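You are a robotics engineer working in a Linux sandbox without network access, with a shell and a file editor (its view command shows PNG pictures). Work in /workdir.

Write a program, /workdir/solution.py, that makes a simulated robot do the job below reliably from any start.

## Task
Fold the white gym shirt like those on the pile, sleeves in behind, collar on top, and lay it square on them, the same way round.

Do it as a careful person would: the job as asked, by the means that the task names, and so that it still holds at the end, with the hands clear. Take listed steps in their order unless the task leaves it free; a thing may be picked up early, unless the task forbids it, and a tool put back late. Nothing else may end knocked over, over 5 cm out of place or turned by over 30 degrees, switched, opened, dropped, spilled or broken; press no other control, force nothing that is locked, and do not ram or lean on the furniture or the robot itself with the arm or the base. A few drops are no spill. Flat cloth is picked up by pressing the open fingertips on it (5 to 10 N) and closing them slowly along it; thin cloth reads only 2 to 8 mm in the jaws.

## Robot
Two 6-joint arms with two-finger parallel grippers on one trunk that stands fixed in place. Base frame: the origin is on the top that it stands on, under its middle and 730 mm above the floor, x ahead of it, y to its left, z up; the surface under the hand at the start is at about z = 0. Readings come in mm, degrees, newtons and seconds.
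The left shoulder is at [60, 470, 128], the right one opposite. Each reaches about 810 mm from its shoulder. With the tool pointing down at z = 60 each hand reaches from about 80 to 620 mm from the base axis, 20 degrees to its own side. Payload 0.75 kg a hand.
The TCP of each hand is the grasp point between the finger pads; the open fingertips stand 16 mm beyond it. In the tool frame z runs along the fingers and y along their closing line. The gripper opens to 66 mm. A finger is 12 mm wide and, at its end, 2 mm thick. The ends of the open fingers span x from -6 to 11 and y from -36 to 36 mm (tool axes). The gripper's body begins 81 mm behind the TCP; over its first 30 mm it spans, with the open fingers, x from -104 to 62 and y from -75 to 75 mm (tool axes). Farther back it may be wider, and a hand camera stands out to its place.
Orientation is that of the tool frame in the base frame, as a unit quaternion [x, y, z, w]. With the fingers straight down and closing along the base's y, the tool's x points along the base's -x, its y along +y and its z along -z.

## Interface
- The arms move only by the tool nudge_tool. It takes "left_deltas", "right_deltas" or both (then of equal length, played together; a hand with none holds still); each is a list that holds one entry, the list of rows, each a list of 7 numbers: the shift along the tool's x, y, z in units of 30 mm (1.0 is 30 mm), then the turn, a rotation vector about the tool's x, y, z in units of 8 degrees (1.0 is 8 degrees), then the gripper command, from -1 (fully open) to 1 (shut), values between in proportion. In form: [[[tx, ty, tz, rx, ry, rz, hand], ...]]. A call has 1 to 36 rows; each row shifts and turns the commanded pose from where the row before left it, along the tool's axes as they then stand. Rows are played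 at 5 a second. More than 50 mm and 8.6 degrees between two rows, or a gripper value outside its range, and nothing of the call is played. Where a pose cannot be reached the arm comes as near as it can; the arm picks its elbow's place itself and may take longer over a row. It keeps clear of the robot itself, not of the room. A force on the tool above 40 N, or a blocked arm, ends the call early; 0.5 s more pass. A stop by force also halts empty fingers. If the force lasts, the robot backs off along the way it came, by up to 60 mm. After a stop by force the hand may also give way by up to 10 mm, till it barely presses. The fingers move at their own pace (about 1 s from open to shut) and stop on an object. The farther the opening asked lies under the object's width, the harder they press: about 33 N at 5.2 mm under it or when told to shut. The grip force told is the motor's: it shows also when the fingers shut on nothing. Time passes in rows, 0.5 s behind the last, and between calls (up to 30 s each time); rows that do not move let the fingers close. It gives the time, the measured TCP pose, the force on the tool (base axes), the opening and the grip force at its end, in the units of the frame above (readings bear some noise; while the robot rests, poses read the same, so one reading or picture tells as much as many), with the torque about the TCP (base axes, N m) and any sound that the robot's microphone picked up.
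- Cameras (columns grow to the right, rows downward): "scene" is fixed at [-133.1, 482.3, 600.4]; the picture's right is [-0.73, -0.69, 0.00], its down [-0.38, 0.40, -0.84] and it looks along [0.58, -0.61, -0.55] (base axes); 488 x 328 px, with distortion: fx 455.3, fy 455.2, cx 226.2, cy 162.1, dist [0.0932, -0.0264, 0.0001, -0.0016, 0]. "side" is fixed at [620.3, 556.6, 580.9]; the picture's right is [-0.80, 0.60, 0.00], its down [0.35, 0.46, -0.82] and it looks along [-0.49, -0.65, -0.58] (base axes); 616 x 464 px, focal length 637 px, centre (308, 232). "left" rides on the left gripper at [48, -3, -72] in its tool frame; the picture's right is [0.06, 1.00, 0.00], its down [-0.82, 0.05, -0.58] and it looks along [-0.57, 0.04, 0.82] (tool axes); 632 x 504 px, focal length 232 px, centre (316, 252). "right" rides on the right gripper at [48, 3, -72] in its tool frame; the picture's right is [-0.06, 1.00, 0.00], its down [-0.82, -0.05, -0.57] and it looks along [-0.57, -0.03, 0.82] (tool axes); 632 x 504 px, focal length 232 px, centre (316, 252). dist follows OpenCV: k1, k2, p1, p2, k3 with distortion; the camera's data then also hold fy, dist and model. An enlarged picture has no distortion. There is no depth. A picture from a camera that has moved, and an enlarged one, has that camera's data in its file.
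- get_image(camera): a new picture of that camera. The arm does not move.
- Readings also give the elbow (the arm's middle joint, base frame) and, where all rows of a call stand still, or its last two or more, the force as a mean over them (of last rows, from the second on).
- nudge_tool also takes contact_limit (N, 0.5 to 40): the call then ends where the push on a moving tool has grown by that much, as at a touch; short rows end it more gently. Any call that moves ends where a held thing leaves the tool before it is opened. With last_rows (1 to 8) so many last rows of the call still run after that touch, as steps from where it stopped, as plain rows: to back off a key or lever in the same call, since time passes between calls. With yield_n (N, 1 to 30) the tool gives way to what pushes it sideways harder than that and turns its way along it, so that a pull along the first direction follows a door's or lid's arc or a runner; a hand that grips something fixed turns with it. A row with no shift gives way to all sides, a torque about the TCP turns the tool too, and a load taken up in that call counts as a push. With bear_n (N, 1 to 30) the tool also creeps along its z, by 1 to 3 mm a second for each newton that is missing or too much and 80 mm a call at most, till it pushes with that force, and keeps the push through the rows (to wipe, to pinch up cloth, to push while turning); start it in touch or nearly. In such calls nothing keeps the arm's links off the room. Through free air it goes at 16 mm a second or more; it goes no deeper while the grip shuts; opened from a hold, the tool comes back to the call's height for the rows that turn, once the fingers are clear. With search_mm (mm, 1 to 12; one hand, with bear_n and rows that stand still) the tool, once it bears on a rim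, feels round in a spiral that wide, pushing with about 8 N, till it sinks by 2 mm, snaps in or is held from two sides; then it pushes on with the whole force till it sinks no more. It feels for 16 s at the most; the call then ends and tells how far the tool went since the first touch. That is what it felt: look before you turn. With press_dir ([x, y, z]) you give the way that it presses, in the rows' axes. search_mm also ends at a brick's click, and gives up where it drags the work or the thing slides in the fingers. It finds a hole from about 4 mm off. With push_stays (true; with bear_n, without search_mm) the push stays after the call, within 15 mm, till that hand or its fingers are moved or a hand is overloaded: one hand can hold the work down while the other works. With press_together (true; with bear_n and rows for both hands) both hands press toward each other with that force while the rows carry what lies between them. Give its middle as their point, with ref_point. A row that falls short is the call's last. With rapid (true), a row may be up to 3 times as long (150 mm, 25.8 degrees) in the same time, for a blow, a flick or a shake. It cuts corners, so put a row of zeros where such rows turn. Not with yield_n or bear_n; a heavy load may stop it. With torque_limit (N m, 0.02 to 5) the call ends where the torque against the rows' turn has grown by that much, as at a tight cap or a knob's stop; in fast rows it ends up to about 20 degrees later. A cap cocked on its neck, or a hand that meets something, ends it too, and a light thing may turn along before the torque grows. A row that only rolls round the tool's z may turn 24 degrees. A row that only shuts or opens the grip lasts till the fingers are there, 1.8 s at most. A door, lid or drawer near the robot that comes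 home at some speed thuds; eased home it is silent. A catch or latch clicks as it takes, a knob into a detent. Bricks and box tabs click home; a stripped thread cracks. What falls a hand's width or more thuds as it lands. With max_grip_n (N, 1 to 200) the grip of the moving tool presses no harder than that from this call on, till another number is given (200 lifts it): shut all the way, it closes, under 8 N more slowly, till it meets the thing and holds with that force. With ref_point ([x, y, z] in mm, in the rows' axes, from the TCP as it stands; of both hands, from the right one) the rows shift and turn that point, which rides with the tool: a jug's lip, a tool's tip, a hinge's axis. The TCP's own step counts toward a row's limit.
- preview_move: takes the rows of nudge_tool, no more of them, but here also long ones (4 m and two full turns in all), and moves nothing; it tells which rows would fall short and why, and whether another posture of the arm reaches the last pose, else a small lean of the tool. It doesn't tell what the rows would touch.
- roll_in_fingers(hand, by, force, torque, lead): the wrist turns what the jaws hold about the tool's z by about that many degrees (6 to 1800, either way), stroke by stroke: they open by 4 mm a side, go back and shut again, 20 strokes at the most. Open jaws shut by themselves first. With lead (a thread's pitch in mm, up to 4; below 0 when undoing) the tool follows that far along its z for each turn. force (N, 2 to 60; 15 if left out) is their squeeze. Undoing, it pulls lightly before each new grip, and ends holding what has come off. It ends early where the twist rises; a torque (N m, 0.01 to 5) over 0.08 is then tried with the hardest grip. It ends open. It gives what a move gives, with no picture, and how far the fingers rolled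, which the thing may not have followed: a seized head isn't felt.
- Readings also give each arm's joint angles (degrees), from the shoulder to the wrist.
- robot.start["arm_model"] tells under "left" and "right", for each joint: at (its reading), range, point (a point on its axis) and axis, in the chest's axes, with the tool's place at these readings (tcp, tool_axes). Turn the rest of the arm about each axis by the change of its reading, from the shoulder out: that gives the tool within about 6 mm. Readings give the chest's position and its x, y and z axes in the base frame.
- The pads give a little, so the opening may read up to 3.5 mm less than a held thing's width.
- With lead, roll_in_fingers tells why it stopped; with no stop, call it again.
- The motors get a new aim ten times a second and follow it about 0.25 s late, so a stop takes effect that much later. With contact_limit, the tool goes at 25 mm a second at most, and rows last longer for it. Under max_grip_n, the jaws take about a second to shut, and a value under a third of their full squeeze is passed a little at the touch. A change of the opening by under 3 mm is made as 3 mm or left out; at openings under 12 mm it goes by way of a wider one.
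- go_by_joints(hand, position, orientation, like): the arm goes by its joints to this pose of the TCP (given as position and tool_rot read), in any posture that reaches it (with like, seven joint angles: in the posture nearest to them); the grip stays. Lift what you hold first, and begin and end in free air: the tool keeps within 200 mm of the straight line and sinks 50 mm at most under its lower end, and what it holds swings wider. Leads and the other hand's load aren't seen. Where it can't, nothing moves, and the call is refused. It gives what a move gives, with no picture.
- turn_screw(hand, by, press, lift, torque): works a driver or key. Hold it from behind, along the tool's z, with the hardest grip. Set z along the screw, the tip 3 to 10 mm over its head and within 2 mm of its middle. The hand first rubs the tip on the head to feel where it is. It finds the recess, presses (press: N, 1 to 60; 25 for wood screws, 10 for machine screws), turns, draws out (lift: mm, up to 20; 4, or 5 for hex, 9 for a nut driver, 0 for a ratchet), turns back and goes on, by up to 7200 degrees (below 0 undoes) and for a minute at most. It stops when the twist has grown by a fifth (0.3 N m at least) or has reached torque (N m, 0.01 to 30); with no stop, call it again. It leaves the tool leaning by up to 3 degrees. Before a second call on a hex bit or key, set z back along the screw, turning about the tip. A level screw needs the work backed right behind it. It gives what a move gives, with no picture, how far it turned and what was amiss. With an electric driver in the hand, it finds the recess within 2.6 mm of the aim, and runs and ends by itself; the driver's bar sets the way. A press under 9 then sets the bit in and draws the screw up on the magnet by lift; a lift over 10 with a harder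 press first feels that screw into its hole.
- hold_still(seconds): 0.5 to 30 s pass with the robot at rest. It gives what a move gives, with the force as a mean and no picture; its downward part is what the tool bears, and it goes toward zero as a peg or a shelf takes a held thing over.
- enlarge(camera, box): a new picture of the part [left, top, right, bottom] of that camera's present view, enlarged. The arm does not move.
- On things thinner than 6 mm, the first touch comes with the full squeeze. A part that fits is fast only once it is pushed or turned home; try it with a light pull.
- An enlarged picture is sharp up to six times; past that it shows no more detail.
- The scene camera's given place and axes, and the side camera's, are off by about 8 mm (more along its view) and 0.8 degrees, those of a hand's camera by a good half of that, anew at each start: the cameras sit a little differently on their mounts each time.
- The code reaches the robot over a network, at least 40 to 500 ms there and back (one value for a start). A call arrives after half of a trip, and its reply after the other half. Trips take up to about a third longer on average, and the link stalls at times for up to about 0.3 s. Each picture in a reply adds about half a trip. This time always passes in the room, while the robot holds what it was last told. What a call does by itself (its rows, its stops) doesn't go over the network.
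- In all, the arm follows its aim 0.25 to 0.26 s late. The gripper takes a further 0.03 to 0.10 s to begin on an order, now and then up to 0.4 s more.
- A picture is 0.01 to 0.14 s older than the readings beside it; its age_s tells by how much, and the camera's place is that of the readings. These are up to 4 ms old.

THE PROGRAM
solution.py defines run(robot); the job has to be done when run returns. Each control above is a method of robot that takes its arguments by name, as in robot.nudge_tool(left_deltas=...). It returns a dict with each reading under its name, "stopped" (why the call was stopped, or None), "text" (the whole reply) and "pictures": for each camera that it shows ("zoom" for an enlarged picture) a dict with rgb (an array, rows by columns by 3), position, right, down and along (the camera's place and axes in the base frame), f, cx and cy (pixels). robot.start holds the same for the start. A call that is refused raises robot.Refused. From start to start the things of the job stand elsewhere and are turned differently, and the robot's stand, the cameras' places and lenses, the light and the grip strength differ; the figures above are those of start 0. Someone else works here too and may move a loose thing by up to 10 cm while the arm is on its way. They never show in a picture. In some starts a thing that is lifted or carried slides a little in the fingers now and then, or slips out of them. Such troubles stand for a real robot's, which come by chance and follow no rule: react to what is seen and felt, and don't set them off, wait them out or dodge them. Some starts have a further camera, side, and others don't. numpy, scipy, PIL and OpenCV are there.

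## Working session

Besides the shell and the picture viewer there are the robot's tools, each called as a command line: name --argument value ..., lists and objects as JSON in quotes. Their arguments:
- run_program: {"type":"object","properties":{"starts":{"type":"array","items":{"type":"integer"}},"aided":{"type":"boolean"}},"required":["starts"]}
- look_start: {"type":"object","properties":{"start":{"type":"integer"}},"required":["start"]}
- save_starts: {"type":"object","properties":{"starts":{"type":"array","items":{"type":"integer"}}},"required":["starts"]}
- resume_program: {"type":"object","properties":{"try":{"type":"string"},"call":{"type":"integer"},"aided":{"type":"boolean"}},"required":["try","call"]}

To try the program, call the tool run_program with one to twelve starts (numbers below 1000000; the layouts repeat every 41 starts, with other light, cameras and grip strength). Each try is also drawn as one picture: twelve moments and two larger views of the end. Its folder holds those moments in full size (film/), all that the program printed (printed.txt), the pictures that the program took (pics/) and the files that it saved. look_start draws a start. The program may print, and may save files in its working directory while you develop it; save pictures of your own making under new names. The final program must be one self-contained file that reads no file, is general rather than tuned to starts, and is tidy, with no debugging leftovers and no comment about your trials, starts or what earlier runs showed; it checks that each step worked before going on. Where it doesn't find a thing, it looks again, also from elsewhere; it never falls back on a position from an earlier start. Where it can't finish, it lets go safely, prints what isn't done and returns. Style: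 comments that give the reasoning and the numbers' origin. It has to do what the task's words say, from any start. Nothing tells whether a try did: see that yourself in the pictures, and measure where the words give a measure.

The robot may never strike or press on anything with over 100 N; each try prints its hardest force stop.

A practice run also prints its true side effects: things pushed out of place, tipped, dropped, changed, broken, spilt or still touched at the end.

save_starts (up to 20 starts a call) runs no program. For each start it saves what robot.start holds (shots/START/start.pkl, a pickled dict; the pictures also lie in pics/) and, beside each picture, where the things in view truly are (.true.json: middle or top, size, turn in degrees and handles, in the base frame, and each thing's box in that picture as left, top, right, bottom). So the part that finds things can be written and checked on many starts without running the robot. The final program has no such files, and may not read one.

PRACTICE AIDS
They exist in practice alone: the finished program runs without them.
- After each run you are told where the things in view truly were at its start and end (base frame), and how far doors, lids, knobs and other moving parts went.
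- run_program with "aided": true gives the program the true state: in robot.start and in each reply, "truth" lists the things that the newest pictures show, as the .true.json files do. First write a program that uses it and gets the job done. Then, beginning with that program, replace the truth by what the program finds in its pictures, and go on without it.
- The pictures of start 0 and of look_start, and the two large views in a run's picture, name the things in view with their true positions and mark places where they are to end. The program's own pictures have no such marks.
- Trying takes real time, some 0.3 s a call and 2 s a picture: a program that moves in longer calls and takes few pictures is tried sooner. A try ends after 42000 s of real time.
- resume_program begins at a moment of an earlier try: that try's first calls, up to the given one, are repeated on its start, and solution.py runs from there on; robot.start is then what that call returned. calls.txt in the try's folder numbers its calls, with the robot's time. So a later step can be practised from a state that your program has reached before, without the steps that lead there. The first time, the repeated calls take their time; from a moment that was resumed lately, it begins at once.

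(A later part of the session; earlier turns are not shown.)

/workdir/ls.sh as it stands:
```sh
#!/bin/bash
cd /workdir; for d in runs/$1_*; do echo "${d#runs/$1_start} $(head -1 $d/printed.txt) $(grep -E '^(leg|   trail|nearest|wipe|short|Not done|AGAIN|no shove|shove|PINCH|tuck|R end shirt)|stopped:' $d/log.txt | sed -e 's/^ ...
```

run_program --starts '[188796,593820,751172,404376,653028,659094,515160,298336,603935,447529,779808,517430]'

```text
start 188796: the program ran to its end; ended at 248 s after 148 calls; force stops 0; side effects: none; picture: runs/054_start188796/film.png
truly, at the start (base frame, mm): white gym shirt middle [380.0, 185.0, 2.0], its own corners (two of the hem, then the upper outer ends) [[195.0, -33.0, 2.0], [115.0, 290.0, 2.0], [431.0, 457.0, 3.0], [552.0, -33.0, 3.0]], the middle of its top edge [577.0, 233.0, 2.0], 100% lying open; peg basket middle [312.0, 570.0, 35.0], turned -90.0 degrees; folded gym shirt middle [168.0, -194.0, 31.0], turned -120.0 degrees; folded gym shirt middle [171.0, -202.0, 10.0], turned -122.0 degrees
truly, at the end (base frame, mm): white gym shirt middle [166.0, -183.0, 52.0], its own corners (two of the hem, then the upper outer ends) [[293.0, -141.0, 31.0], [200.0, -276.0, 50.0], [193.0, -194.0, 47.0], [186.0, -228.0, 57.0]], the middle of its top edge [265.0, -238.0, 43.0], 31% lying open; folded gym shirt middle [168.0, -194.0, 31.0], turned -120.0 degrees; folded gym shirt middle [171.0, -202.0, 10.0], turned -122.0 degrees; peg basket middle [312.0, 570.0, 35.0], turned -90.0 degrees

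start 593820: the program ran to its end; ended at 248 s after 163 calls; force stops 0; side effects: none; picture: runs/054_start593820/film.png
truly, at the start (base frame, mm): white gym shirt middle [290.0, 126.0, 2.0], its own corners (two of the hem, then the upper outer ends) [[83.0, -70.0, 2.0], [38.0, 260.0, 2.0], [370.0, 391.0, 3.0], [437.0, -109.0, 3.0]], the middle of its top edge [491.0, 153.0, 2.0], 100% lying open; peg basket middle [312.0, 570.0, 35.0], turned -90.0 degrees; folded gym shirt middle [139.0, -260.0, 31.0], turned -98.0 degrees; folded gym shirt middle [148.0, -276.0, 10.0], turned -101.0 degrees
truly, at the end (base frame, mm): white gym shirt middle [328.0, 7.0, 7.0], its own corners (two of the hem, then the upper outer ends) [[553.0, 25.0, 11.0], [542.0, -46.0, 17.0], [221.0, 64.0, 18.0], [222.0, -3.0, 16.0]], the middle of its top edge [132.0, 22.0, 2.0], 52% lying open; folded gym shirt middle [139.0, -260.0, 31.0], turned -98.0 degrees; folded gym shirt middle [148.0, -276.0, 10.0], turned -101.0 degrees; peg basket middle [312.0, 570.0, 35.0], turned -90.0 degrees

start 751172: the program ran to its end; ended at 164 s after 127 calls; force stops 0; side effects: none; picture: runs/054_start751172/film.png
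truly, at the start (base frame, mm): white gym shirt middle [416.0, 111.0, 2.0], its own corners (two of the hem, then the upper outer ends) [[136.0, 55.0, 2.0], [273.0, 359.0, 2.0], [624.0, 294.0, 3.0], [416.0, -166.0, 3.0]], the middle of its top edge [600.0, 28.0, 2.0], 100% lying open; folded gym shirt middle [178.0, -245.0, 31.0], turned -94.0 degrees; folded gym shirt middle [188.0, -257.0, 10.0], turned -97.0 degrees; peg basket middle [362.0, 520.0, 35.0], turned -90.0 degrees
truly, at the end (base frame, mm): white gym shirt middle [172.0, -237.0, 52.0], its own corners (two of the hem, then the upper outer ends) [[262.0, -141.0, 37.0], [243.0, -284.0, 50.0], [221.0, -199.0, 47.0], [205.0, -277.0, 54.0]], the middle of its top edge [294.0, -249.0, 43.0], 31% lying open; folded gym shirt middle [178.0, -245.0, 31.0], turned -94.0 degrees; folded gym shirt middle [188.0, -257.0, 10.0], turned -97.0 degrees; peg basket middle [362.0, 520.0, 35.0], turned -90.0 degrees

start 404376: the program ran to its end; ended at 171 s after 128 calls; force stops 0; side effects: none; picture: runs/054_start404376/film.png
truly, at the start (base frame, mm): white gym shirt middle [378.0, 128.0, 2.0], its own corners (two of the hem, then the upper outer ends) [[140.0, -30.0, 2.0], [153.0, 303.0, 2.0], [503.0, 376.0, 3.0], [483.0, -129.0, 3.0]], the middle of its top edge [581.0, 120.0, 2.0], 100% lying open; folded gym shirt middle [211.0, -167.0, 31.0], turned -68.0 degrees; folded gym shirt middle [224.0, -169.0, 10.0], turned -71.0 degrees; peg basket middle [362.0, 570.0, 35.0], turned -90.0 degrees
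truly, at the end (base frame, mm): white gym shirt middle [204.0, -172.0, 53.0], its own corners (two of the hem, then the upper outer ends) [[277.0, -75.0, 51.0], [297.0, -207.0, 51.0], [240.0, -115.0, 47.0], [251.0, -201.0, 52.0]], the middle of its top edge [305.0, -119.0, 43.0], 29% lying open; folded gym shirt middle [211.0, -167.0, 31.0], turned -68.0 degrees; folded gym shirt middle [224.0, -169.0, 10.0], turned -71.0 degrees; peg basket middle [362.0, 570.0, 35.0], turned -90.0 degrees

start 653028: the program ran to its end; ended at 155 s after 121 calls; force stops 0; side effects: none; picture: runs/054_start653028/film.png
truly, at the start (base frame, mm): white gym shirt middle [356.0, 144.0, 2.0], its own corners (two of the hem, then the upper outer ends) [[94.0, 31.0, 2.0], [166.0, 356.0, 2.0], [522.0, 365.0, 3.0], [414.0, -127.0, 3.0]], the middle of its top edge [554.0, 100.0, 2.0], 100% lying open; folded gym shirt middle [298.0, -245.0, 31.0], turned -100.0 degrees; folded gym shirt middle [306.0, -259.0, 10.0], turned -102.0 degrees; peg basket middle [362.0, 570.0, 35.0], turned -90.0 degrees
truly, at the end (base frame, mm): white gym shirt middle [293.0, -241.0, 53.0], its own corners (two of the hem, then the upper outer ends) [[381.0, -208.0, 51.0], [365.0, -290.0, 49.0], [330.0, -212.0, 46.0], [320.0, -301.0, 56.0]], the middle of its top edge [414.0, -267.0, 40.0], 29% lying open; folded gym shirt middle [297.0, -245.0, 31.0], turned -100.0 degrees; folded gym shirt middle [306.0, -259.0, 10.0], turned -102.0 degrees; peg basket middle [362.0, 570.0, 35.0], turned -90.0 degrees

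start 659094: the program ran to its end; ended at 175 s after 119 calls; force stops 0; side effects: none; picture: runs/054_start659094/film.png
truly, at the start (base frame, mm): white gym shirt middle [371.0, 116.0, 2.0], its own corners (two of the hem, then the upper outer ends) [[114.0, -8.0, 2.0], [172.0, 320.0, 2.0], [528.0, 345.0, 3.0], [440.0, -153.0, 3.0]], the middle of its top edge [571.0, 81.0, 2.0], 100% lying open; folded gym shirt middle [211.0, -263.0, 31.0], turned -104.0 degrees; folded gym shirt middle [218.0, -275.0, 10.0], turned -106.0 degrees; peg basket middle [362.0, 570.0, 35.0], turned -90.0 degrees
truly, at the end (base frame, mm): white gym shirt middle [207.0, -263.0, 53.0], its own corners (two of the hem, then the upper outer ends) [[308.0, -262.0, 51.0], [279.0, -332.0, 50.0], [259.0, -233.0, 53.0], [228.0, -308.0, 56.0]], the middle of its top edge [318.0, -296.0, 43.0], 28% lying open; folded gym shirt middle [210.0, -263.0, 31.0], turned -103.0 degrees; folded gym shirt middle [218.0, -275.0, 10.0], turned -106.0 degrees; peg basket middle [362.0, 570.0, 35.0], turned -90.0 degrees

start 515160: the program ran to its end; ended at 222 s after 121 calls; force stops 0; side effects: none; picture: runs/054_start515160/film.png
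truly, at the start (base frame, mm): white gym shirt middle [342.0, 80.0, 2.0], its own corners (two of the hem, then the upper outer ends) [[121.0, -101.0, 2.0], [101.0, 231.0, 2.0], [441.0, 338.0, 3.0], [470.0, -165.0, 2.0]], the middle of its top edge [545.0, 92.0, 2.0], 100% lying open; folded gym shirt middle [210.0, -239.0, 31.0], turned -62.0 degrees; folded gym shirt middle [222.0, -244.0, 10.0], turned -64.0 degrees; peg basket middle [362.0, 520.0, 35.0], turned -90.0 degrees
truly, at the end (base frame, mm): white gym shirt middle [205.0, -241.0, 53.0], its own corners (two of the hem, then the upper outer ends) [[264.0, -175.0, 50.0], [287.0, -255.0, 54.0], [221.0, -182.0, 52.0], [244.0, -252.0, 51.0]], the middle of its top edge [309.0, -178.0, 42.0], 29% lying open; folded gym shirt middle [210.0, -239.0, 31.0], turned -62.0 degrees; folded gym shirt middle [222.0, -244.0, 10.0], turned -64.0 degrees; peg basket middle [362.0, 520.0, 35.0], turned -90.0 degrees

start 298336: the program ran to its end; ended at 177 s after 125 calls; force stops 0; side effects: none; picture: runs/054_start298336/film.png
truly, at the start (base frame, mm): white gym shirt middle [344.0, 62.0, 2.0], its own corners (two of the hem, then the upper outer ends) [[106.0, -95.0, 2.0], [120.0, 238.0, 2.0], [470.0, 309.0, 3.0], [448.0, -195.0, 3.0]], the middle of its top edge [547.0, 53.0, 2.0], 100% lying open; folded gym shirt middle [274.0, -377.0, 31.0], turned -79.0 degrees; folded gym shirt middle [288.0, -376.0, 10.0], turned -82.0 degrees; peg basket middle [362.0, 520.0, 35.0], turned -90.0 degrees
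truly, at the end (base frame, mm): white gym shirt middle [276.0, -372.0, 54.0], its own corners (two of the hem, then the upper outer ends) [[355.0, -318.0, 51.0], [365.0, -401.0, 51.0], [292.0, -383.0, 48.0], [322.0, -411.0, 55.0]], the middle of its top edge [387.0, -356.0, 42.0], 27% lying open; folded gym shirt middle [274.0, -377.0, 31.0], turned -79.0 degrees; folded gym shirt middle [288.0, -376.0, 10.0], turned -82.0 degrees

start 603935: the program ran to its end; ended at 166 s after 121 calls; force stops 0; side effects: none; picture: runs/054_start603935/film.png
truly, at the start (base frame, mm): white gym shirt middle [437.0, 92.0, 2.0], its own corners (two of the hem, then the upper outer ends) [[200.0, -67.0, 2.0], [212.0, 266.0, 2.0], [561.0, 340.0, 3.0], [543.0, -164.0, 3.0]], the middle of its top edge [640.0, 85.0, 2.0], 100% lying open; folded gym shirt middle [331.0, -371.0, 31.0], turned -96.0 degrees; folded gym shirt middle [340.0, -385.0, 10.0], turned -98.0 degrees; peg basket middle [362.0, 470.0, 35.0], turned -90.0 degrees
truly, at the end (base frame, mm): white gym shirt middle [334.0, -372.0, 54.0], its own corners (two of the hem, then the upper outer ends) [[432.0, -346.0, 52.0], [411.0, -432.0, 50.0], [387.0, -335.0, 55.0], [360.0, -427.0, 55.0]], the middle of its top edge [445.0, -374.0, 42.0], 27% lying open; folded gym shirt middle [330.0, -371.0, 31.0], turned -96.0 degrees; folded gym shirt middle [340.0, -385.0, 10.0], turned -98.0 degrees; peg basket middle [362.0, 470.0, 35.0], turned -90.0 degrees

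start 447529: the program ran to its end; ended at 154 s after 121 calls; force stops 0; side effects: none; picture: runs/054_start447529/film.png
truly, at the start (base frame, mm): white gym shirt middle [347.0, 102.0, 2.0], its own corners (two of the hem, then the upper outer ends) [[95.0, -31.0, 2.0], [140.0, 299.0, 2.0], [495.0, 337.0, 3.0], [426.0, -163.0, 3.0]], the middle of its top edge [548.0, 75.0, 2.0], 100% lying open; folded gym shirt middle [246.0, -242.0, 31.0], turned -67.0 degrees; folded gym shirt middle [259.0, -245.0, 10.0], turned -70.0 degrees; peg basket middle [362.0, 520.0, 35.0], turned -90.0 degrees
truly, at the end (base frame, mm): white gym shirt middle [248.0, -238.0, 55.0], its own corners (two of the hem, then the upper outer ends) [[320.0, -188.0, 55.0], [343.0, -244.0, 50.0], [275.0, -191.0, 51.0], [302.0, -270.0, 56.0]], the middle of its top edge [353.0, -203.0, 41.0], 27% lying open; folded gym shirt middle [246.0, -242.0, 31.0], turned -67.0 degrees; folded gym shirt middle [259.0, -245.0, 10.0], turned -70.0 degrees; peg basket middle [362.0, 520.0, 35.0], turned -90.0 degrees

start 779808: the program ran to its end; ended at 175 s after 122 calls; force stops 0; side effects: none; picture: runs/054_start779808/film.png
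truly, at the start (base frame, mm): white gym shirt middle [339.0, 84.0, 2.0], its own corners (two of the hem, then the upper outer ends) [[87.0, -49.0, 2.0], [132.0, 281.0, 2.0], [487.0, 319.0, 3.0], [419.0, -181.0, 3.0]], the middle of its top edge [540.0, 57.0, 2.0], 100% lying open; peg basket middle [362.0, 520.0, 35.0], turned -90.0 degrees; folded gym shirt middle [401.0, -396.0, 31.0], turned -62.0 degrees
truly, at the end (base frame, mm): white gym shirt middle [410.0, -388.0, 56.0], its own corners (two of the hem, then the upper outer ends) [[483.0, -327.0, 49.0], [506.0, -396.0, 51.0], [427.0, -337.0, 53.0], [445.0, -395.0, 50.0]], the middle of its top edge [505.0, -330.0, 36.0], 26% lying open; folded gym shirt middle [400.0, -396.0, 31.0], turned -62.0 degrees; folded gym shirt middle [413.0, -401.0, 10.0], turned -65.0 degrees

start 517430: the program ran to its end; ended at 209 s after 121 calls; force stops 0; side effects: none; picture: runs/054_start517430/film.png
truly, at the start (base frame, mm): white gym shirt middle [414.0, 177.0, 2.0], its own corners (two of the hem, then the upper outer ends) [[208.0, -20.0, 2.0], [162.0, 309.0, 2.0], [493.0, 443.0, 3.0], [563.0, -57.0, 3.0]], the middle of its top edge [615.0, 205.0, 2.0], 100% lying open; peg basket middle [362.0, 570.0, 35.0], turned -90.0 degrees; folded gym shirt middle [238.0, -241.0, 31.0], turned -109.0 degrees; folded gym shirt middle [244.0, -250.0, 10.0], turned -112.0 degrees
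truly, at the end (base frame, mm): white gym shirt middle [237.0, -235.0, 54.0], its own corners (two of the hem, then the upper outer ends) [[336.0, -231.0, 52.0], [304.0, -303.0, 51.0], [281.0, -211.0, 50.0], [254.0, -292.0, 60.0]], the middle of its top edge [342.0, -279.0, 43.0], 28% lying open; folded gym shirt middle [238.0, -241.0, 31.0], turned -109.0 degrees; folded gym shirt middle [244.0, -250.0, 10.0], turned -112.0 degrees; peg basket middle [362.0, 570.0, 35.0], turned -90.0 degrees
```

```bash
cd /workdir; ./ls.sh 054 | cut -c1-260 | head -150
```

```text
188796  3.1 4.2|3.4 4.4|2 0|0|0|AGAIN the cloth cannot be pinched|3.7 0|3.7|4.2|-12 0|-2|t21 8 1|-1|t17 7 1|0|0|1|0|1|1|wipe 5|short 3.1|
298336  2.4 3.6|3.6 3.2|3.8 3.6|3.8|-12 0|-3|t0 4 1|-1|t-4 2 0.9|0|0|1|0|1|1|wipe 3|short 10|
404376  2.2 3.3|3.7 3.3|3.3 3.7|AGAIN the shirt does not stay where it is seen|4.4|0 0|-3|t20 7 0.9|-2|t12 8 0.8|-1|-1|0|0|1|2|wipe 5|short 3.9|
447529  3 3.8|3 3.6|2.7 3.6|3.1|0 0|-3|t-10 4 0.6|-2|t-11 4 0.6|-1|-1|0|-1|0|2|wipe 5|short 7.9|
515160  2.7 4.5|2.4 3.3|4.2 3.3|3|0 0|-3|t19 5 0.9|-2|t6 3 0.7|-1|-1|0|-1|1|2|wipe 5|short 10.9|
517430  3.2 4.6|2.9 3.4|3.8 2.5|4|0 0|-3|t-9 -1 0.8|-1|t-6 1 0.8|-1|0|-1|1|2|3|wipe 5|short 4.5|
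593820  2.3 3.5|2.7 3.5|3.1 0|0|0|AGAIN the cloth cannot be pinched|4.3 0|0|0|AGAIN the cloth cannot be pinched|2.3 0|0|0|AGAIN the cloth cannot be pinched|0.4 0|1.6 0|4.7 0|AGAIN the cloth cannot be pinched|0 0|0 0|6.2 0|AGAIN the cloth cannot be pinched|Not 
603935  2.5 4|2.9 3.4|3.8 4.2|3|0 0|-3|t4 7 0.8|-1|t2 7 0.8|0|0|1|1|2|3|wipe 5|short 9|
653028  2.8 3|3.4 4.8|3.5 3.7|6.2|0 0|-3|t-18 -4 0.8|-2|t-14 -3 0.8|-2|-1|0|-1|1|2|wipe 5|short 10.2|
659094  3.1 3.7|3.1 3.7|4.1 2|3.7|0 0|-5|t1 5 1|-3|t-1 5 0.9|-3|-2|-2|0|2|wipe 5|short 7|
751172  2.7 3.4|2.3 3.4|1.7 2.7|3.8|3.1|0 0|-3|t-4 0 1|-1|t2 1 1|-1|0|-1|0|2|2|wipe 5|short 15.2|
779808  3.1 3.4|3.4 3.9|3.6 3.6|2.2|0 0|-3|t4 4 0.8|-1|t-0 0 0.6|0|-1|1|1|2|3|wipe 5|short 16.6|
```

```bash
cd /workdir; cat p4_job.py
```

```text
# ---------------------------------------------------------------- the job

# Fingertips, yaw and lean for the first pictures: they cover the table from several sides, and
# move every joint enough to tell its error.
SURVEY = [{"left": ((230, 260, 330), -30, 12), "right": ((250, -320, 330), 0, 0)},
          {"left": ((380, 330, 280), -90, 10), "right": ((330, -230, 320), -80, 0)},
          {"left": ((320, 300, 320), 50, 5), "right": ((300, -350, 300), 60, 8)},
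          {"left": ((400, 330, 250), -20, 10), "right": ((230, -130, 330), 30, 15)},
          {"left": ((190, 350, 220), -60, 0), "right": ((380, -60, 200), 90, 12)},
          {"left": ((330, 170, 170), -10, 5), "right": ((260, -140, 190), 30, 10)}]
REST = {"left": ((300, 330, 220), -30, 10), "right": ((300, -330, 260), 30, 5)}

HOVER = 10.0        # pressing begins this far over the cloth, which covers the arm's errors
PRESS_ROWS = 5      # at 16 mm/s the hand closes that gap within these rows
PINCH_N = 7.0       # the middle of the 5 to 10 N at which cloth is picked up
HELD = 0.7          # cloth reads 2 mm or more in the jaws, less under a pull; empty jaws read 0
# Per attempt at a pinch: how much further out the outer finger starts, and the least that the jaws
# must then read. A mere edge, under 2 mm, may pull out, so it only does as the last resort.
ATTEMPTS = ((0.0, 2.0), (6.0, 2.0), (12.0, 1.5))

# A side is turned over in a full arc, the fingers rolling with it so that the pinched bit lies flat.
SIDE_ARC = Arc(jaws=42.0, dip=4.0, skew=20.0, rise=0.9, rows=12, roll=35.0, low=14.0, spread=0.0, sweep=0.0)
# The upper half goes over in a flatter arc, which keeps the sleeves from falling out. The hands
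# part to hold the collar taut, and swing toward the side whose sleeve lies on top.
COLLAR_ARC = Arc(jaws=40.0, dip=3.0, skew=11.0, rise=0.58, rows=14, roll=0.0, low=24.0, spread=22.0, sweep=5.0)
COLLAR_BITE = 28.0

GAP = 30.0          # between the pile and the folded shirt before it is drawn on: room for a finger
BITE = 24.0         # the inner finger stands this far inside the fold, so that both halves are caught
# The pinched end goes over the pile this high, for its corners hang up to 65 mm, and cloth that is
# bent sharply round the pile's rim drags the pile along.
PULL_Z = 108.0
LEG = 30.0          # after each such way the pile is checked
SLACK = 0.6         # the way that the hanging end needs to lie down straight, per mm of its height
STEER = 0.5         # degrees that the pinch is turned per mm that the collar trails aside
BACK = 14.0         # the hand goes back this far as it sets down, which lays the pinched bit flat
SQUARE = 25.0       # how near to the pile's edges the shirt has to lie


def open_hand(tip, yaw, lean):
    return np.array(tip, float), tool(yaw, lean), OPEN


class Job:
    """What is known of the shirt and the pile, and the steps of the work."""

    def __init__(self, robot):
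        self.robot, self.rig = robot, Rig(robot)
        self.arms = self.rig.arms
        self.table = self.views = None
        self.pose = self.half = None            # of the shirt: where it lies, and half its open outline
        self.sides, self.end = [None, None], (0.0, 0.0)     # its folds, as folded_outline takes them
        self.package = None                     # its length and width once it is folded in half
        self.pile = self.size = None            # pose, length and width of the pile's top shirt
        self.pile_seen = None                   # the last view of its bare top, and its pose then
        self.drawn = 0.0                        # how far the pile has been drawn toward the robot
        self.looked_twice = False

    @property
    def radius(self):
        """Of the shirt's edges: half its thickness, which grows with each fold."""
        return 12.0 if self.package is not None else CLOTH_Z + 2.5 * sum(side is not None for side in self.sides)

    def persist(self, step, *args):
        """Does a step, beginning it again where the shirt was moved meanwhile or slipped from a hand."""
        for attempts_left in range(4, -1, -1):
            try:
                return step(*args)
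            except Again as again:
                print('AGAIN', again)  # DEV
                if not attempts_left:
                    raise Trouble(again) from None

    # ------------------------------------------------------------ looking

    def snap(self, hands):
        return [View(self.robot.get_image(camera=h)["pictures"][h], self.arms[h]) for h in hands]

    def survey(self):
        """Finds the table, the shirt and the pile; failing that, it looks again from other sides."""
        for swing in (0, 20, -20):
            views = []
            for stop in SURVEY:
                self.rig.travel({h: open_hand(tip, yaw + swing, lean) for h, (tip, yaw, lean) in stop.items()})
                views += self.snap(HANDS)
            shirt = survey_shirt(views)
            if shirt is not None:
                self.pose, self.half = shirt
                self.table = Table(views, [arm.shoulder for arm in self.arms.values()])
                pile = find_pile(views, self.half, self.arms["right"].shoulder[:2], 600,
                                 without=self.covered() | ~self.table.top)
                if pile is not None:
                    self.size = pile[1]
                    self.set_pile(pile[0])
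                    print('survey', self.pose, self.pile, self.size, 'far', self.table.far)  # DEV
                    return
            for arm in self.arms.values():
                arm.errors = np.zeros(12)
        raise Trouble("the open shirt and the pile are not both seen")

    def outline(self):
        if self.package is not None:
            return pile_outline(self.half, *self.package)
        return folded_outline(self.half, self.sides, self.end)

    def covered(self):
        """The cells of the plan that the shirt takes up."""
        return ndimage.binary_dilation(plan_mask(place(self.pose, self.outline())), iterations=2)

    def middle(self):
        outline = self.outline()
        return place(self.pose, (outline.min(0) + outline.max(0)) / 2)

    def measure(self, loose):
        """Fits the shirt's pose and folds to the views; the folds named in loose may be well off.

        Returns whether edges bear out more than half of the outline in view."""
        def give(fold):
            return [20.0 if fold in loose else 3.0] * 2

        if self.package is not None:
            values, borne = fit_outline(self.views, lambda p: place(p, pile_outline(self.half, *p[3:])),
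                                        np.r_[self.pose, self.package], np.r_[30.0, 30, 10, give("half")],
                                        self.radius, (25, 16, 10, 8, 7), self.radius)
            print('measure', self.pose, self.package, '->', values, 'borne %.2f' % borne)  # DEV
            if borne > 0.5:
                self.pose, self.package = values[:3], values[3:]
            return borne > 0.5

        def unpack(p):
            return [None if side is None else p[5 + 2 * k:][:2] for k, side in enumerate(self.sides)], p[3:5]

        guess = np.concatenate([self.pose, self.end] + [(0, 0) if side is None else side for side in self.sides])
        values, borne = fit_outline(self.views, lambda p: place(p, folded_outline(self.half, *unpack(p))), guess,
                                    np.r_[30.0, 30, 10, give("hem"), give(0), give(1)],
                                    self.radius, (25, 16, 10, 7, 6), self.radius)
        print('measure', guess, '->', values, 'borne %.2f' % borne)  # DEV
        if borne > 0.5:
            self.pose, (self.sides, self.end) = values[:3], unpack(values)
        return borne > 0.5

    def look(self, first=None, loose=(), hands=HANDS, yaw=None):
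        """Finds the shirt anew: where it should be, else round about, else from other sides."""
        self.views = []
        for swing in (0, 25, -25):
            self.rig.travel({h: view_step(self.arms[h], self.middle(), swing * (1 if h == "right" else -1), yaw)
                             for h in hands}, first=first)
            first = None
            self.views += self.snap(hands)
            if self.measure(loose):
                return
            expected = self.pose
            self.pose, _ = search(self.views, self.outline(), self.radius, self.pose[2] + np.arange(-40, 41, 5),
                                  self.middle(), MOVED, self.table.height > 0)
            if self.measure(loose):
                return
            self.pose = expected
        raise Trouble("the shirt does not lie as it should")

    def offsets(self, points, radius):
        """How far points of the shirt lie from where they are taken to be, each seen by the hand over it.

        More than the 20 mm that the arms' errors explain means that the shirt has been moved: it is
        then found anew. If that does not settle it, the view from afar is trusted."""
        shifts = {}
        for hand, point in points.items():
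            spot = place(self.pose, point)
            pose, borne = fit_outline(self.snap([hand]), lambda p: place(p, self.outline()), self.pose,
                                      np.array([10.0, 10, 1]), self.radius, (12, 8, 5, 4), self.radius, (spot, radius))
            print('   hover', hand, place(pose, point) - spot, '%.2f' % borne)  # DEV
            if borne > 0.5 and np.linalg.norm(place(pose, point) - spot) < 20:
                shifts[hand] = place(pose, point) - spot
        self.looked_twice = len(shifts) < len(points) and not self.looked_twice
        if self.looked_twice:
            self.look(hands=list(points))
            raise Again("the shirt does not stay where it is seen")
        return {hand: shifts.get(hand, np.zeros(2)) for hand in points}

    def over_pile(self):
        """From here the right hand's camera looks straight down on the pile."""
        steps = [open_hand(at_height(self.pile[:2] + 10 * heading(yaw), 290), yaw, -5)
                 for yaw in self.pile[2] + np.array([90, -90])]
        return min(steps, key=lambda step: strain(self.arms["right"], self.table, [step]))

    def look_at_pile(self):
        """Finds the pile anew, for it may have been moved meanwhile."""
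        views = []
        for step in [self.over_pile()] + [view_step(self.arms["right"], self.pile[:2], swing) for swing in (25, -25)]:
            self.rig.travel({"right": step})
            views += self.snap(["right"])
            found = find_pile(views, self.half, self.pile[:2], MOVED, self.size, self.covered())
            if found is not None:
                pose = found[0]
                # One picture tells the collar's end less surely than the survey did.
                pose[2] = self.pile[2] + wrap(2 * (pose[2] - self.pile[2])) / 2
                print('pile', self.pile, '->', pose)  # DEV
                self.set_pile(pose)
                self.pile_seen = (views[0], pose)
                return
        raise Trouble("the pile is no longer seen")

    def set_pile(self, pose):
        self.pile = pose
        self.table.set_pile(place(pose, pile_outline(self.half, *self.size)))

    def overhang(self, view, side, z, most, percentile=50):
        """How far white on the level z reaches past a side of the pile, or None where no edge is seen.

        The sides count from the collar's end round to the left."""
        frame = (*self.pile[:2], self.pile[2] + 90 * side)
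        points = unplace(frame, view.edge_points(z)[0])
        out = unplace(frame, view.edge_points(z, rays=view.rays + view.outward)[0]) - points
        past = points[:, 0] - self.size[side % 2] / 2
        facing = ((out[:, 0] > abs(out[:, 1])) & (past > -60) & (past < most)
                  & (abs(points[:, 1]) < self.size[1 - side % 2] / 2 - 10))
        if percentile > 50: print('overhang', side, facing.sum(), np.percentile(past[facing], (10, 50, 90)) if facing.any() else '')  # DEV
        return float(np.percentile(past[facing], percentile)) if facing.sum() > 10 else None

    # ------------------------------------------------------------ handling

    def press(self, steps, force):
        """Sets the fingertips down on the steps, from a little above, till they bear with this force."""
        self.rig.play({h: line(self.rig.step(h), backed(step, HOVER), 3) for h, step in steps.items()})
        for _ in range(4):
            self.rig.play({h: [self.rig.step(h)] * PRESS_ROWS for h in steps}, bear_n=force)
            if all(self.arms[h].pose[0][2] < step[0][2] + 5 for h, step in steps.items()):
                return

    def stroke(self, tracks, force):
        """Presses the fingertips on the first step of each track and draws them along it; returns the way up."""
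        self.press({h: track[0] for h, track in tracks.items()}, force)
        self.rig.play({h: [(at_height(tip, self.arms[h].pose[0][2]), axes, opening) for tip, axes, opening in track[1:]]
                       for h, track in tracks.items()}, bear_n=force)
        return {h: line(self.rig.step(h), backed(self.rig.step(h), 70), 2) for h in tracks}

    def drag(self, path, contacts, opening, force, yaw=None):
        """Slides the shirt along a path under fingertips that press on it, then looks at it.

        Two hands part by 14 mm on the way, so that the cloth between them stays taut."""
        middle = np.mean(list(contacts.values()), axis=0)
        tracks = {h: drag_track(self.arms[h], path, spot, 7 * (spot - middle) / (np.linalg.norm(spot - middle) + 1e-6),
                                self.radius, opening) for h, spot in contacts.items()}
        self.rig.travel({h: backed(track[0], ABOVE) for h, track in tracks.items()})
        self.offsets(contacts, 180)
        up = self.stroke(tracks, force)
        self.pose = path[-1]
        self.look(up, hands=list(contacts), yaw=yaw)

    def slide(self, turn, needs, best, aside):
        """Takes the shirt, flat on the table, to where the next fold is in reach.

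        The hands press near the points in best, at most aside from the shirt's middle line."""
        for _ in range(2):
            outline = self.outline()
            goal = plan_spot(self.table, outline, self.pose, turn, needs)
            if goal is None:
                return
            path = plan_path(self.table, outline, self.pose, goal)
            spots = np.array([spot for spot in product(np.arange(35, 450, 10.0), np.arange(-aside, aside + 1, 10.0))
                              if cv2.pointPolygonTest(outline.astype(np.float32), spot, True) > 28])
            contacts = {h: plan_contact(self.arms[h], path, best[h], spots) for h in HANDS}
            print('slide', self.pose, '->', goal, contacts, len(path))  # DEV
            self.drag(path, contacts, 20.0, 5.0)

    def nip(self, steps, outward, least):
        """Presses the open fingers on the steps and shuts them; returns the hands that caught too little.

        The inner finger stands still while the outer one sweeps the edge up to it, for a finger
< truncated lines 271-432 >
...ond the hem so that it hides it.
        beyond_hem = 52.0
        needs = []
        for hand, grip in self.shoulder_grips().items():
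            shoulder = self.arms[hand].shoulder
            needs += [((top - grip[0] - beyond_hem, grip[1]), shoulder, 240, 620), (grip, shoulder, 240, 490),
                      ((top, grip[1]), np.zeros(2), 160, np.inf)]
        self.slide(180, needs, {"left": (top - 45, 0), "right": (60, 0)}, 0)
        grips, tip = self.shoulder_grips(), np.mean(self.end) - beyond_hem
        # The middle between the shoulders is brought over the middle of the hem.
        at_hem, at_shoulders = (self.sides[0] - self.sides[1]) / 2
        landings = {h: (tip + top - u, v + at_hem - at_shoulders) for h, (u, v) in grips.items()}
        up = self.fold(grips, landings, 0, COLLAR_ARC)
        middle = (tip + 15 + self.size[0] / 2, at_hem)
        self.pose = np.array([*place(self.pose, middle), wrap(self.pose[2] + 180)])
        self.package = self.size + (5, 10)
        self.look(up, ["half"])

    def smooth(self):
        """Strokes the chest outward from both sides of the collar, and checks the folded shirt's size."""
        tracks = {}
        for hand, sign in (("left", 1), ("right", -1)):
            spots = place(self.pose, [(50, sign * v) for v in range(52, 85, 8)])
            tracks[hand] = [(at_height(spot, self.radius), tool(self.pose[2] - sign * 90, 32), 45.0) for spot in spots]
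        self.rig.travel({h: backed(track[0], 45) for h, track in tracks.items()}, height=50)
        self.look(self.stroke(tracks, 3.0), ["half"])
        # The pile's size is that of its outline, some 8 mm less than the shirts' own.
        if np.abs(self.package - self.size - 8).max() > 1.5 * SQUARE:
            raise Trouble("it has come out at {:.0f} x {:.0f} mm".format(*self.package))

    # ------------------------------------------------------------ laying on the pile

    def beyond_pile(self):
        """The pose, in line with the pile, from which the folded shirt is drawn onto it."""
        return np.array([*place(self.pile, ((self.size[0] + self.package[0]) / 2 + GAP, 0)), self.pile[2]])

    def shove(self, start, end):
        """Pushes the pile along its length with the open fingertips, which slide on the table.

        start and end give the u of the edge they meet. Returns False if there is no room for that."""
        arm, way = self.arms["right"], np.sign(end - start)
        for lean, flip in product((20, 10), (1, -1)):
            axes = tool(self.pile[2] + 90 - 90 * way * flip, lean * flip)
            # The fingers come down well clear of the edge, and touch it with their sides, 6 mm from their middle.
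            marks = np.linspace(start - way * 34, end - way * 6, int(abs(end - start) / 12) + 4)
            track = [(at_height(place(self.pile, (u, 0)), 0), axes, OPEN) for u in marks]
            above = (track[0][0] + 45 * UP, axes, OPEN)
            route = self.rig.route("right", self.rig.step("right"), above, 130)
            if strain(arm, self.table, track) < 2 and self.rig.allows("right", route[1:] + [track[0], track[-1]]):
                print('shove', start, end, lean, flip)  # DEV
                self.rig.travel({"right": above}, height=130)
                self.stroke({"right": track}, 2.0)
                away = (at_height(place(self.pile, (end - way * 20, 0)), 70), axes, OPEN)
                self.rig.play({"right": line(self.rig.step("right"), away, 3)})
                return True
        print('no shove')  # DEV
        return False

    def make_room(self):
        """Draws the pile nearer if the shirt would not fit between it and the wall."""
        lack = (place(self.beyond_pile(), self.outline())[:, 0].max() - self.table.far) / heading(self.pile[2])[0]
        print('lack', lack)  # DEV
        before = self.pile
        if lack > 3 and self.shove(self.size[0] / 2 + 10, self.size[0] / 2 - lack + 3):
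            self.look_at_pile()
            self.drawn -= unplace(before, self.pile[:2])[0]

    def line_up(self):
        """Slides the folded shirt to the collar's end of the pile, in line with it."""
        for _ in range(4):
            self.look_at_pile()
            self.make_room()
            goal = self.beyond_pile()
            off, skew = goal[:2] - self.pose[:2], wrap(goal[2] - self.pose[2])
            print('beside', unplace((0, 0, goal[2]), -off), -skew)  # DEV
            along, aside = unplace((0, 0, goal[2]), off)
            # Drawn by one end, the shirt trails into line, which takes up what is left within these limits.
            if -25 < along < 10 and abs(aside) < 14 and abs(skew) < 6:
                return
            # The fingertips creep on the cloth, so they go a little further than the shirt is to.
            goal += (*off * 0.04, np.clip(skew, -3, 3))
            path = plan_path(self.table, self.outline(), self.pose, goal)
            spot = plan_contact(self.arms["right"], path, (-10, 0), np.c_[np.arange(-60, 0, 10.0), np.zeros(6)])
            self.drag(path, {"right": spot}, 58.0, 4.0, self.pile[2])

    def take_end(self, on_pile):
        """Pinches the middle of the folded end with the right hand, the only one that reaches the pile."""
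        self.pinch({"right": np.array([BITE - self.package[0] / 2, 3.0])}, {"right": tool(self.pose[2] + 90)},
                   self.pose[2] + 180, BITE + 12, (0, 0) if on_pile else (1, 0), PILE_RIM if on_pile else 0.0)

    def has_room(self, step):
        """Whether the right hand can go to a step and draw back from it, clear of the post and the arm's foot."""
        return strain(self.arms["right"], self.table, [step]) < 2 and self.rig.allows("right", [step, backed(step, 45)])

    def follow_pile(self, shift):
        """Notes that the pile has come this far toward the robot, if that is more than a view's own error."""
        if shift > 6:
            self.drawn += shift
            self.set_pile(np.array([*place(self.pile, (-shift, 0)), self.pile[2]]))
        return shift > 6

    def trail(self, view, u):
        """How far to the left the collar of the trailing shirt is set to land, with the hand at u; None if unseen."""
        guess = np.array([*place(self.pile, (u + self.package[0] / 2 - 45, 0)), self.pile[2]])
        collar = (self.package[0] / 2 - 20, 0)
        pose, borne = fit_outline([view], lambda p: place(p, self.outline()), guess, np.array([30.0, 30, 10]),
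                                  6.0, (25, 16, 10, 6, 5), 6.0, (place(guess, collar), 110))
        print('   trail %.0f %.0f %.1f' % (unplace(self.pile, place(pose, collar))[1], wrap(pose[2] - self.pile[2]), borne))  # DEV
        # Each degree that the tail is turned takes it about a mm further aside on its way up.
        return unplace(self.pile, place(pose, collar))[1] + wrap(pose[2] - self.pile[2]) + 6 if borne > 0.6 else None

    def draw_on(self):
        """Draws the pinched end over the pile to its near end, so that the shirt trails flat behind it."""
        arm = self.arms["right"]
        (start, aside), skew = unplace(self.pile, arm.pose[0][:2]), wrap(self.pose[2] - self.pile[2])
        twist, trails, height = 0.0, [], PULL_Z

        def over(u, z, tilt):
            """The hand comes into line with the pile by degrees; its fingers trail by tilt."""
            left = np.interp(start - u, (25, 145), (1, 0))
            turn = self.pile[2] + left * skew + twist
            return at_height(place(self.pile, (u, 6 + left * (aside - 6))), z), tipped(tool(turn + 90), turn, tilt), 0.0

        def pull(u, z, tilt):
            """Goes at 28 mm a row at most, too slowly to billow the cloth; returns whether it is still held."""
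            here, there = self.rig.step("right"), over(u, z, tilt)
            self.rig.play({"right": line(here, there, int(np.linalg.norm(there[0] - here[0]) / 28) + 1)})
            return arm.width >= HELD

        def nearest():
            """Where the hand ends: 17 mm nearer than its bite belongs, for the pinch holds cloth back.

            Close to the arm's own foot it has to lean away from that, or else stop short."""
            for tilt, short in [(0, 0)] + [(-12, short) for short in range(0, 41, 8)]:
                end = BITE - 17 - self.package[0] / 2 + short
                if self.has_room(over(end - 6, 58, tilt)):
                    break
            print('nearest', end, tilt, short)  # DEV
            return end, tilt

        # The first lift has a call of its own, which takes up the slack left from pressing.
        u = start - 12
        if not pull(u, 85, 8):
            return
        end, tilt = nearest()
        for _ in range(12):
            # The last of the way is left for coming down, which takes up the slack of the raised end.
            ahead = u - end - SLACK * (height - PILE_TOP - 2 * self.radius)
            if ahead < 8:
                break
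            u -= ahead / max(round(ahead / LEG), 1)
            if not pull(u, height, np.interp(u - end, (15, 75), (tilt, 18))):
                return
            view = self.snap(["right"])[0]
            if 50 < u < start - 45:
                trails += [v for v in [self.trail(view, u)] if v is not None]
                twist = np.clip(-STEER * sum(trails) / max(len(trails), 1), -12, 12)
            shift = top_shift(*self.pile_seen, view, self.pile, u - 20)
            print('leg %.0f z %.0f tw %.0f given %.1f' % (u, arm.pose[0][2], twist, shift))  # DEV
            if self.follow_pile(shift):
                u, height = u + shift, min(height + 20, PULL_Z + 40)
                end, tilt = nearest()
        self.report('pull')  # DEV
        if pull(end, PILE_TOP + 20, tilt):
            pull(end + BACK, PILE_TOP + self.radius, tilt)

    def wipe_off(self):
        """A track that opens the jaws and leaves over the folded end, which strokes the pinched-up lip flat.

        It rises slowly, so that the inner finger only brushes, and is cut short where there is no room."""
        tip, axes, _ = self.rig.step("right")
        track = [(tip - at_height(out * heading(self.pile[2]), -up), axes, 30.0)
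                 for out, up in ((0, 0), (9, 2), (18, 4), (27, 6), (36, 14))]
        while len(track) > 1 and not self.has_room(track[-1]):
            track.pop()
        print('wipe', len(track))  # DEV
        return {"right": track + line(track[-1], backed(track[-1], 45), 2)}

    def shortfall(self):
        """Looks from above how far the shirt's collar still hangs over the pile's end."""
        short = 0.0
        self.views = self.snap(["right"])
        # The shirt was let go at the pile's near end, so white well beyond that is the pile itself.
        beyond_end = self.overhang(self.views[0], 2, PILE_RIM, 150) or 0.0
        if beyond_end > 20:
            self.follow_pile(beyond_end)
        for _ in range(2):      # the farther the edge hangs over, the lower it lies
            z = np.interp(short, (10, 70), (PILE_TOP + self.radius, self.radius))
            short = self.overhang(self.views[0], 0, z, self.package[0] + GAP, 90) or 0.0
        return short

    def lay(self):
        """Lays the folded shirt on the pile; where it slips or falls short, it is taken up again."""
        self.rig.travel({"left": open_hand(*REST["left"]), "right": self.over_pile()})
        self.line_up()
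        self.report('beside')  # DEV
        for attempt in range(3):
            self.take_end(on_pile=attempt > 0)
            self.draw_on()
            let_go, held = self.arms["right"].pose[0][:2], self.arms["right"].width >= HELD
            up = self.wipe_off() if held else self.release(["right"])
            if unplace(self.pile, let_go)[0] > self.size[0] / 2 - 10:
                self.look(up, hands=["right"], yaw=self.pile[2])
                raise Again("the shirt slips from the fingers")
            self.rig.travel({"right": self.over_pile()}, 140, up)
            short = self.shortfall()
            print('short', short)  # DEV
            self.report('laid')  # DEV
            if short < SQUARE - 5:
                return
            # White does not show on white, so the folded end is taken to lie where the hand left it.
            # If it slipped, the collar tells; hanging down the pile's side takes up to 14 mm of the length.
            near_end = (unplace(self.pile, let_go)[0] - BACK if held else
                        self.size[0] / 2 + short - self.package[0] + np.interp(short, (10, 70), (0, 14)))
            self.pose = np.array([*place(self.pile, (near_end + self.package[0] / 2, 0)), self.pile[2]])

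    def finish(self):
        """Pushes the pile back if it has come far out of place, and checks it all from above."""
        if self.drawn > 30 and self.shove(-self.size[0] / 2, self.drawn - self.size[0] / 2):
            self.rig.travel({"right": self.over_pile()}, height=140)
            self.views = self.snap(["right"])
            # The pile is taken to have gone as far as its near end is seen to have.
            back = -(self.overhang(self.views[0], 2, PILE_TOP, 70) or -self.drawn)
            self.set_pile(np.array([*place(self.pile, (back, 0)), self.pile[2]]))
        seen = [self.overhang(self.views[0], side, PILE_TOP + self.radius, 150, 90) for side in range(4)]
        seen = [past for past in seen if past is not None]
        if len(seen) < 3:
            raise Trouble("its edges are not seen")
        if max(seen) > SQUARE:
            raise Trouble(f"it reaches {max(seen):.0f} mm past an edge of the pile")

    def let_go(self):
        """Sets down what the hands still hold, and takes them clear."""
        holding = [h for h, arm in self.arms.items() if arm.opening == 0]
        if holding:
            self.press({h: (at_height(self.rig.step(h)[0], self.table.height[cell_of(self.rig.step(h)[0])] + 20),
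                            *self.rig.step(h)[1:]) for h in holding}, 2.0)
            self.rig.play(self.release(holding))
        self.rig.travel({h: open_hand(*REST[h]) for h in HANDS}, height=140)


def run(robot):
    job = Job(robot)
    robot.job = job  # DEV
    steps = [("finding the shirt and the pile", job.survey),
             ("folding the first side", job.fold_side, 1), ("folding the first side", job.tuck_in, 1),
             ("folding the second side", job.fold_side, 0), ("folding the second side", job.tuck_in, 0),
             ("finding the pile again", job.look_at_pile),
             ("folding the shirt in half", job.fold_collar), ("smoothing the shirt", job.smooth),
             ("laying the shirt on the pile", job.lay), ("leaving it square on the pile", job.finish)]
    for name, *step in steps:
        try:
            job.persist(*step)
        except (Trouble, robot.Refused) as trouble:
            print(f"Not done: {name}, and what follows it: {trouble}")
            with suppress(Trouble, robot.Refused):
                job.let_go()
            return
    print("The shirt lies folded on the pile.")
```

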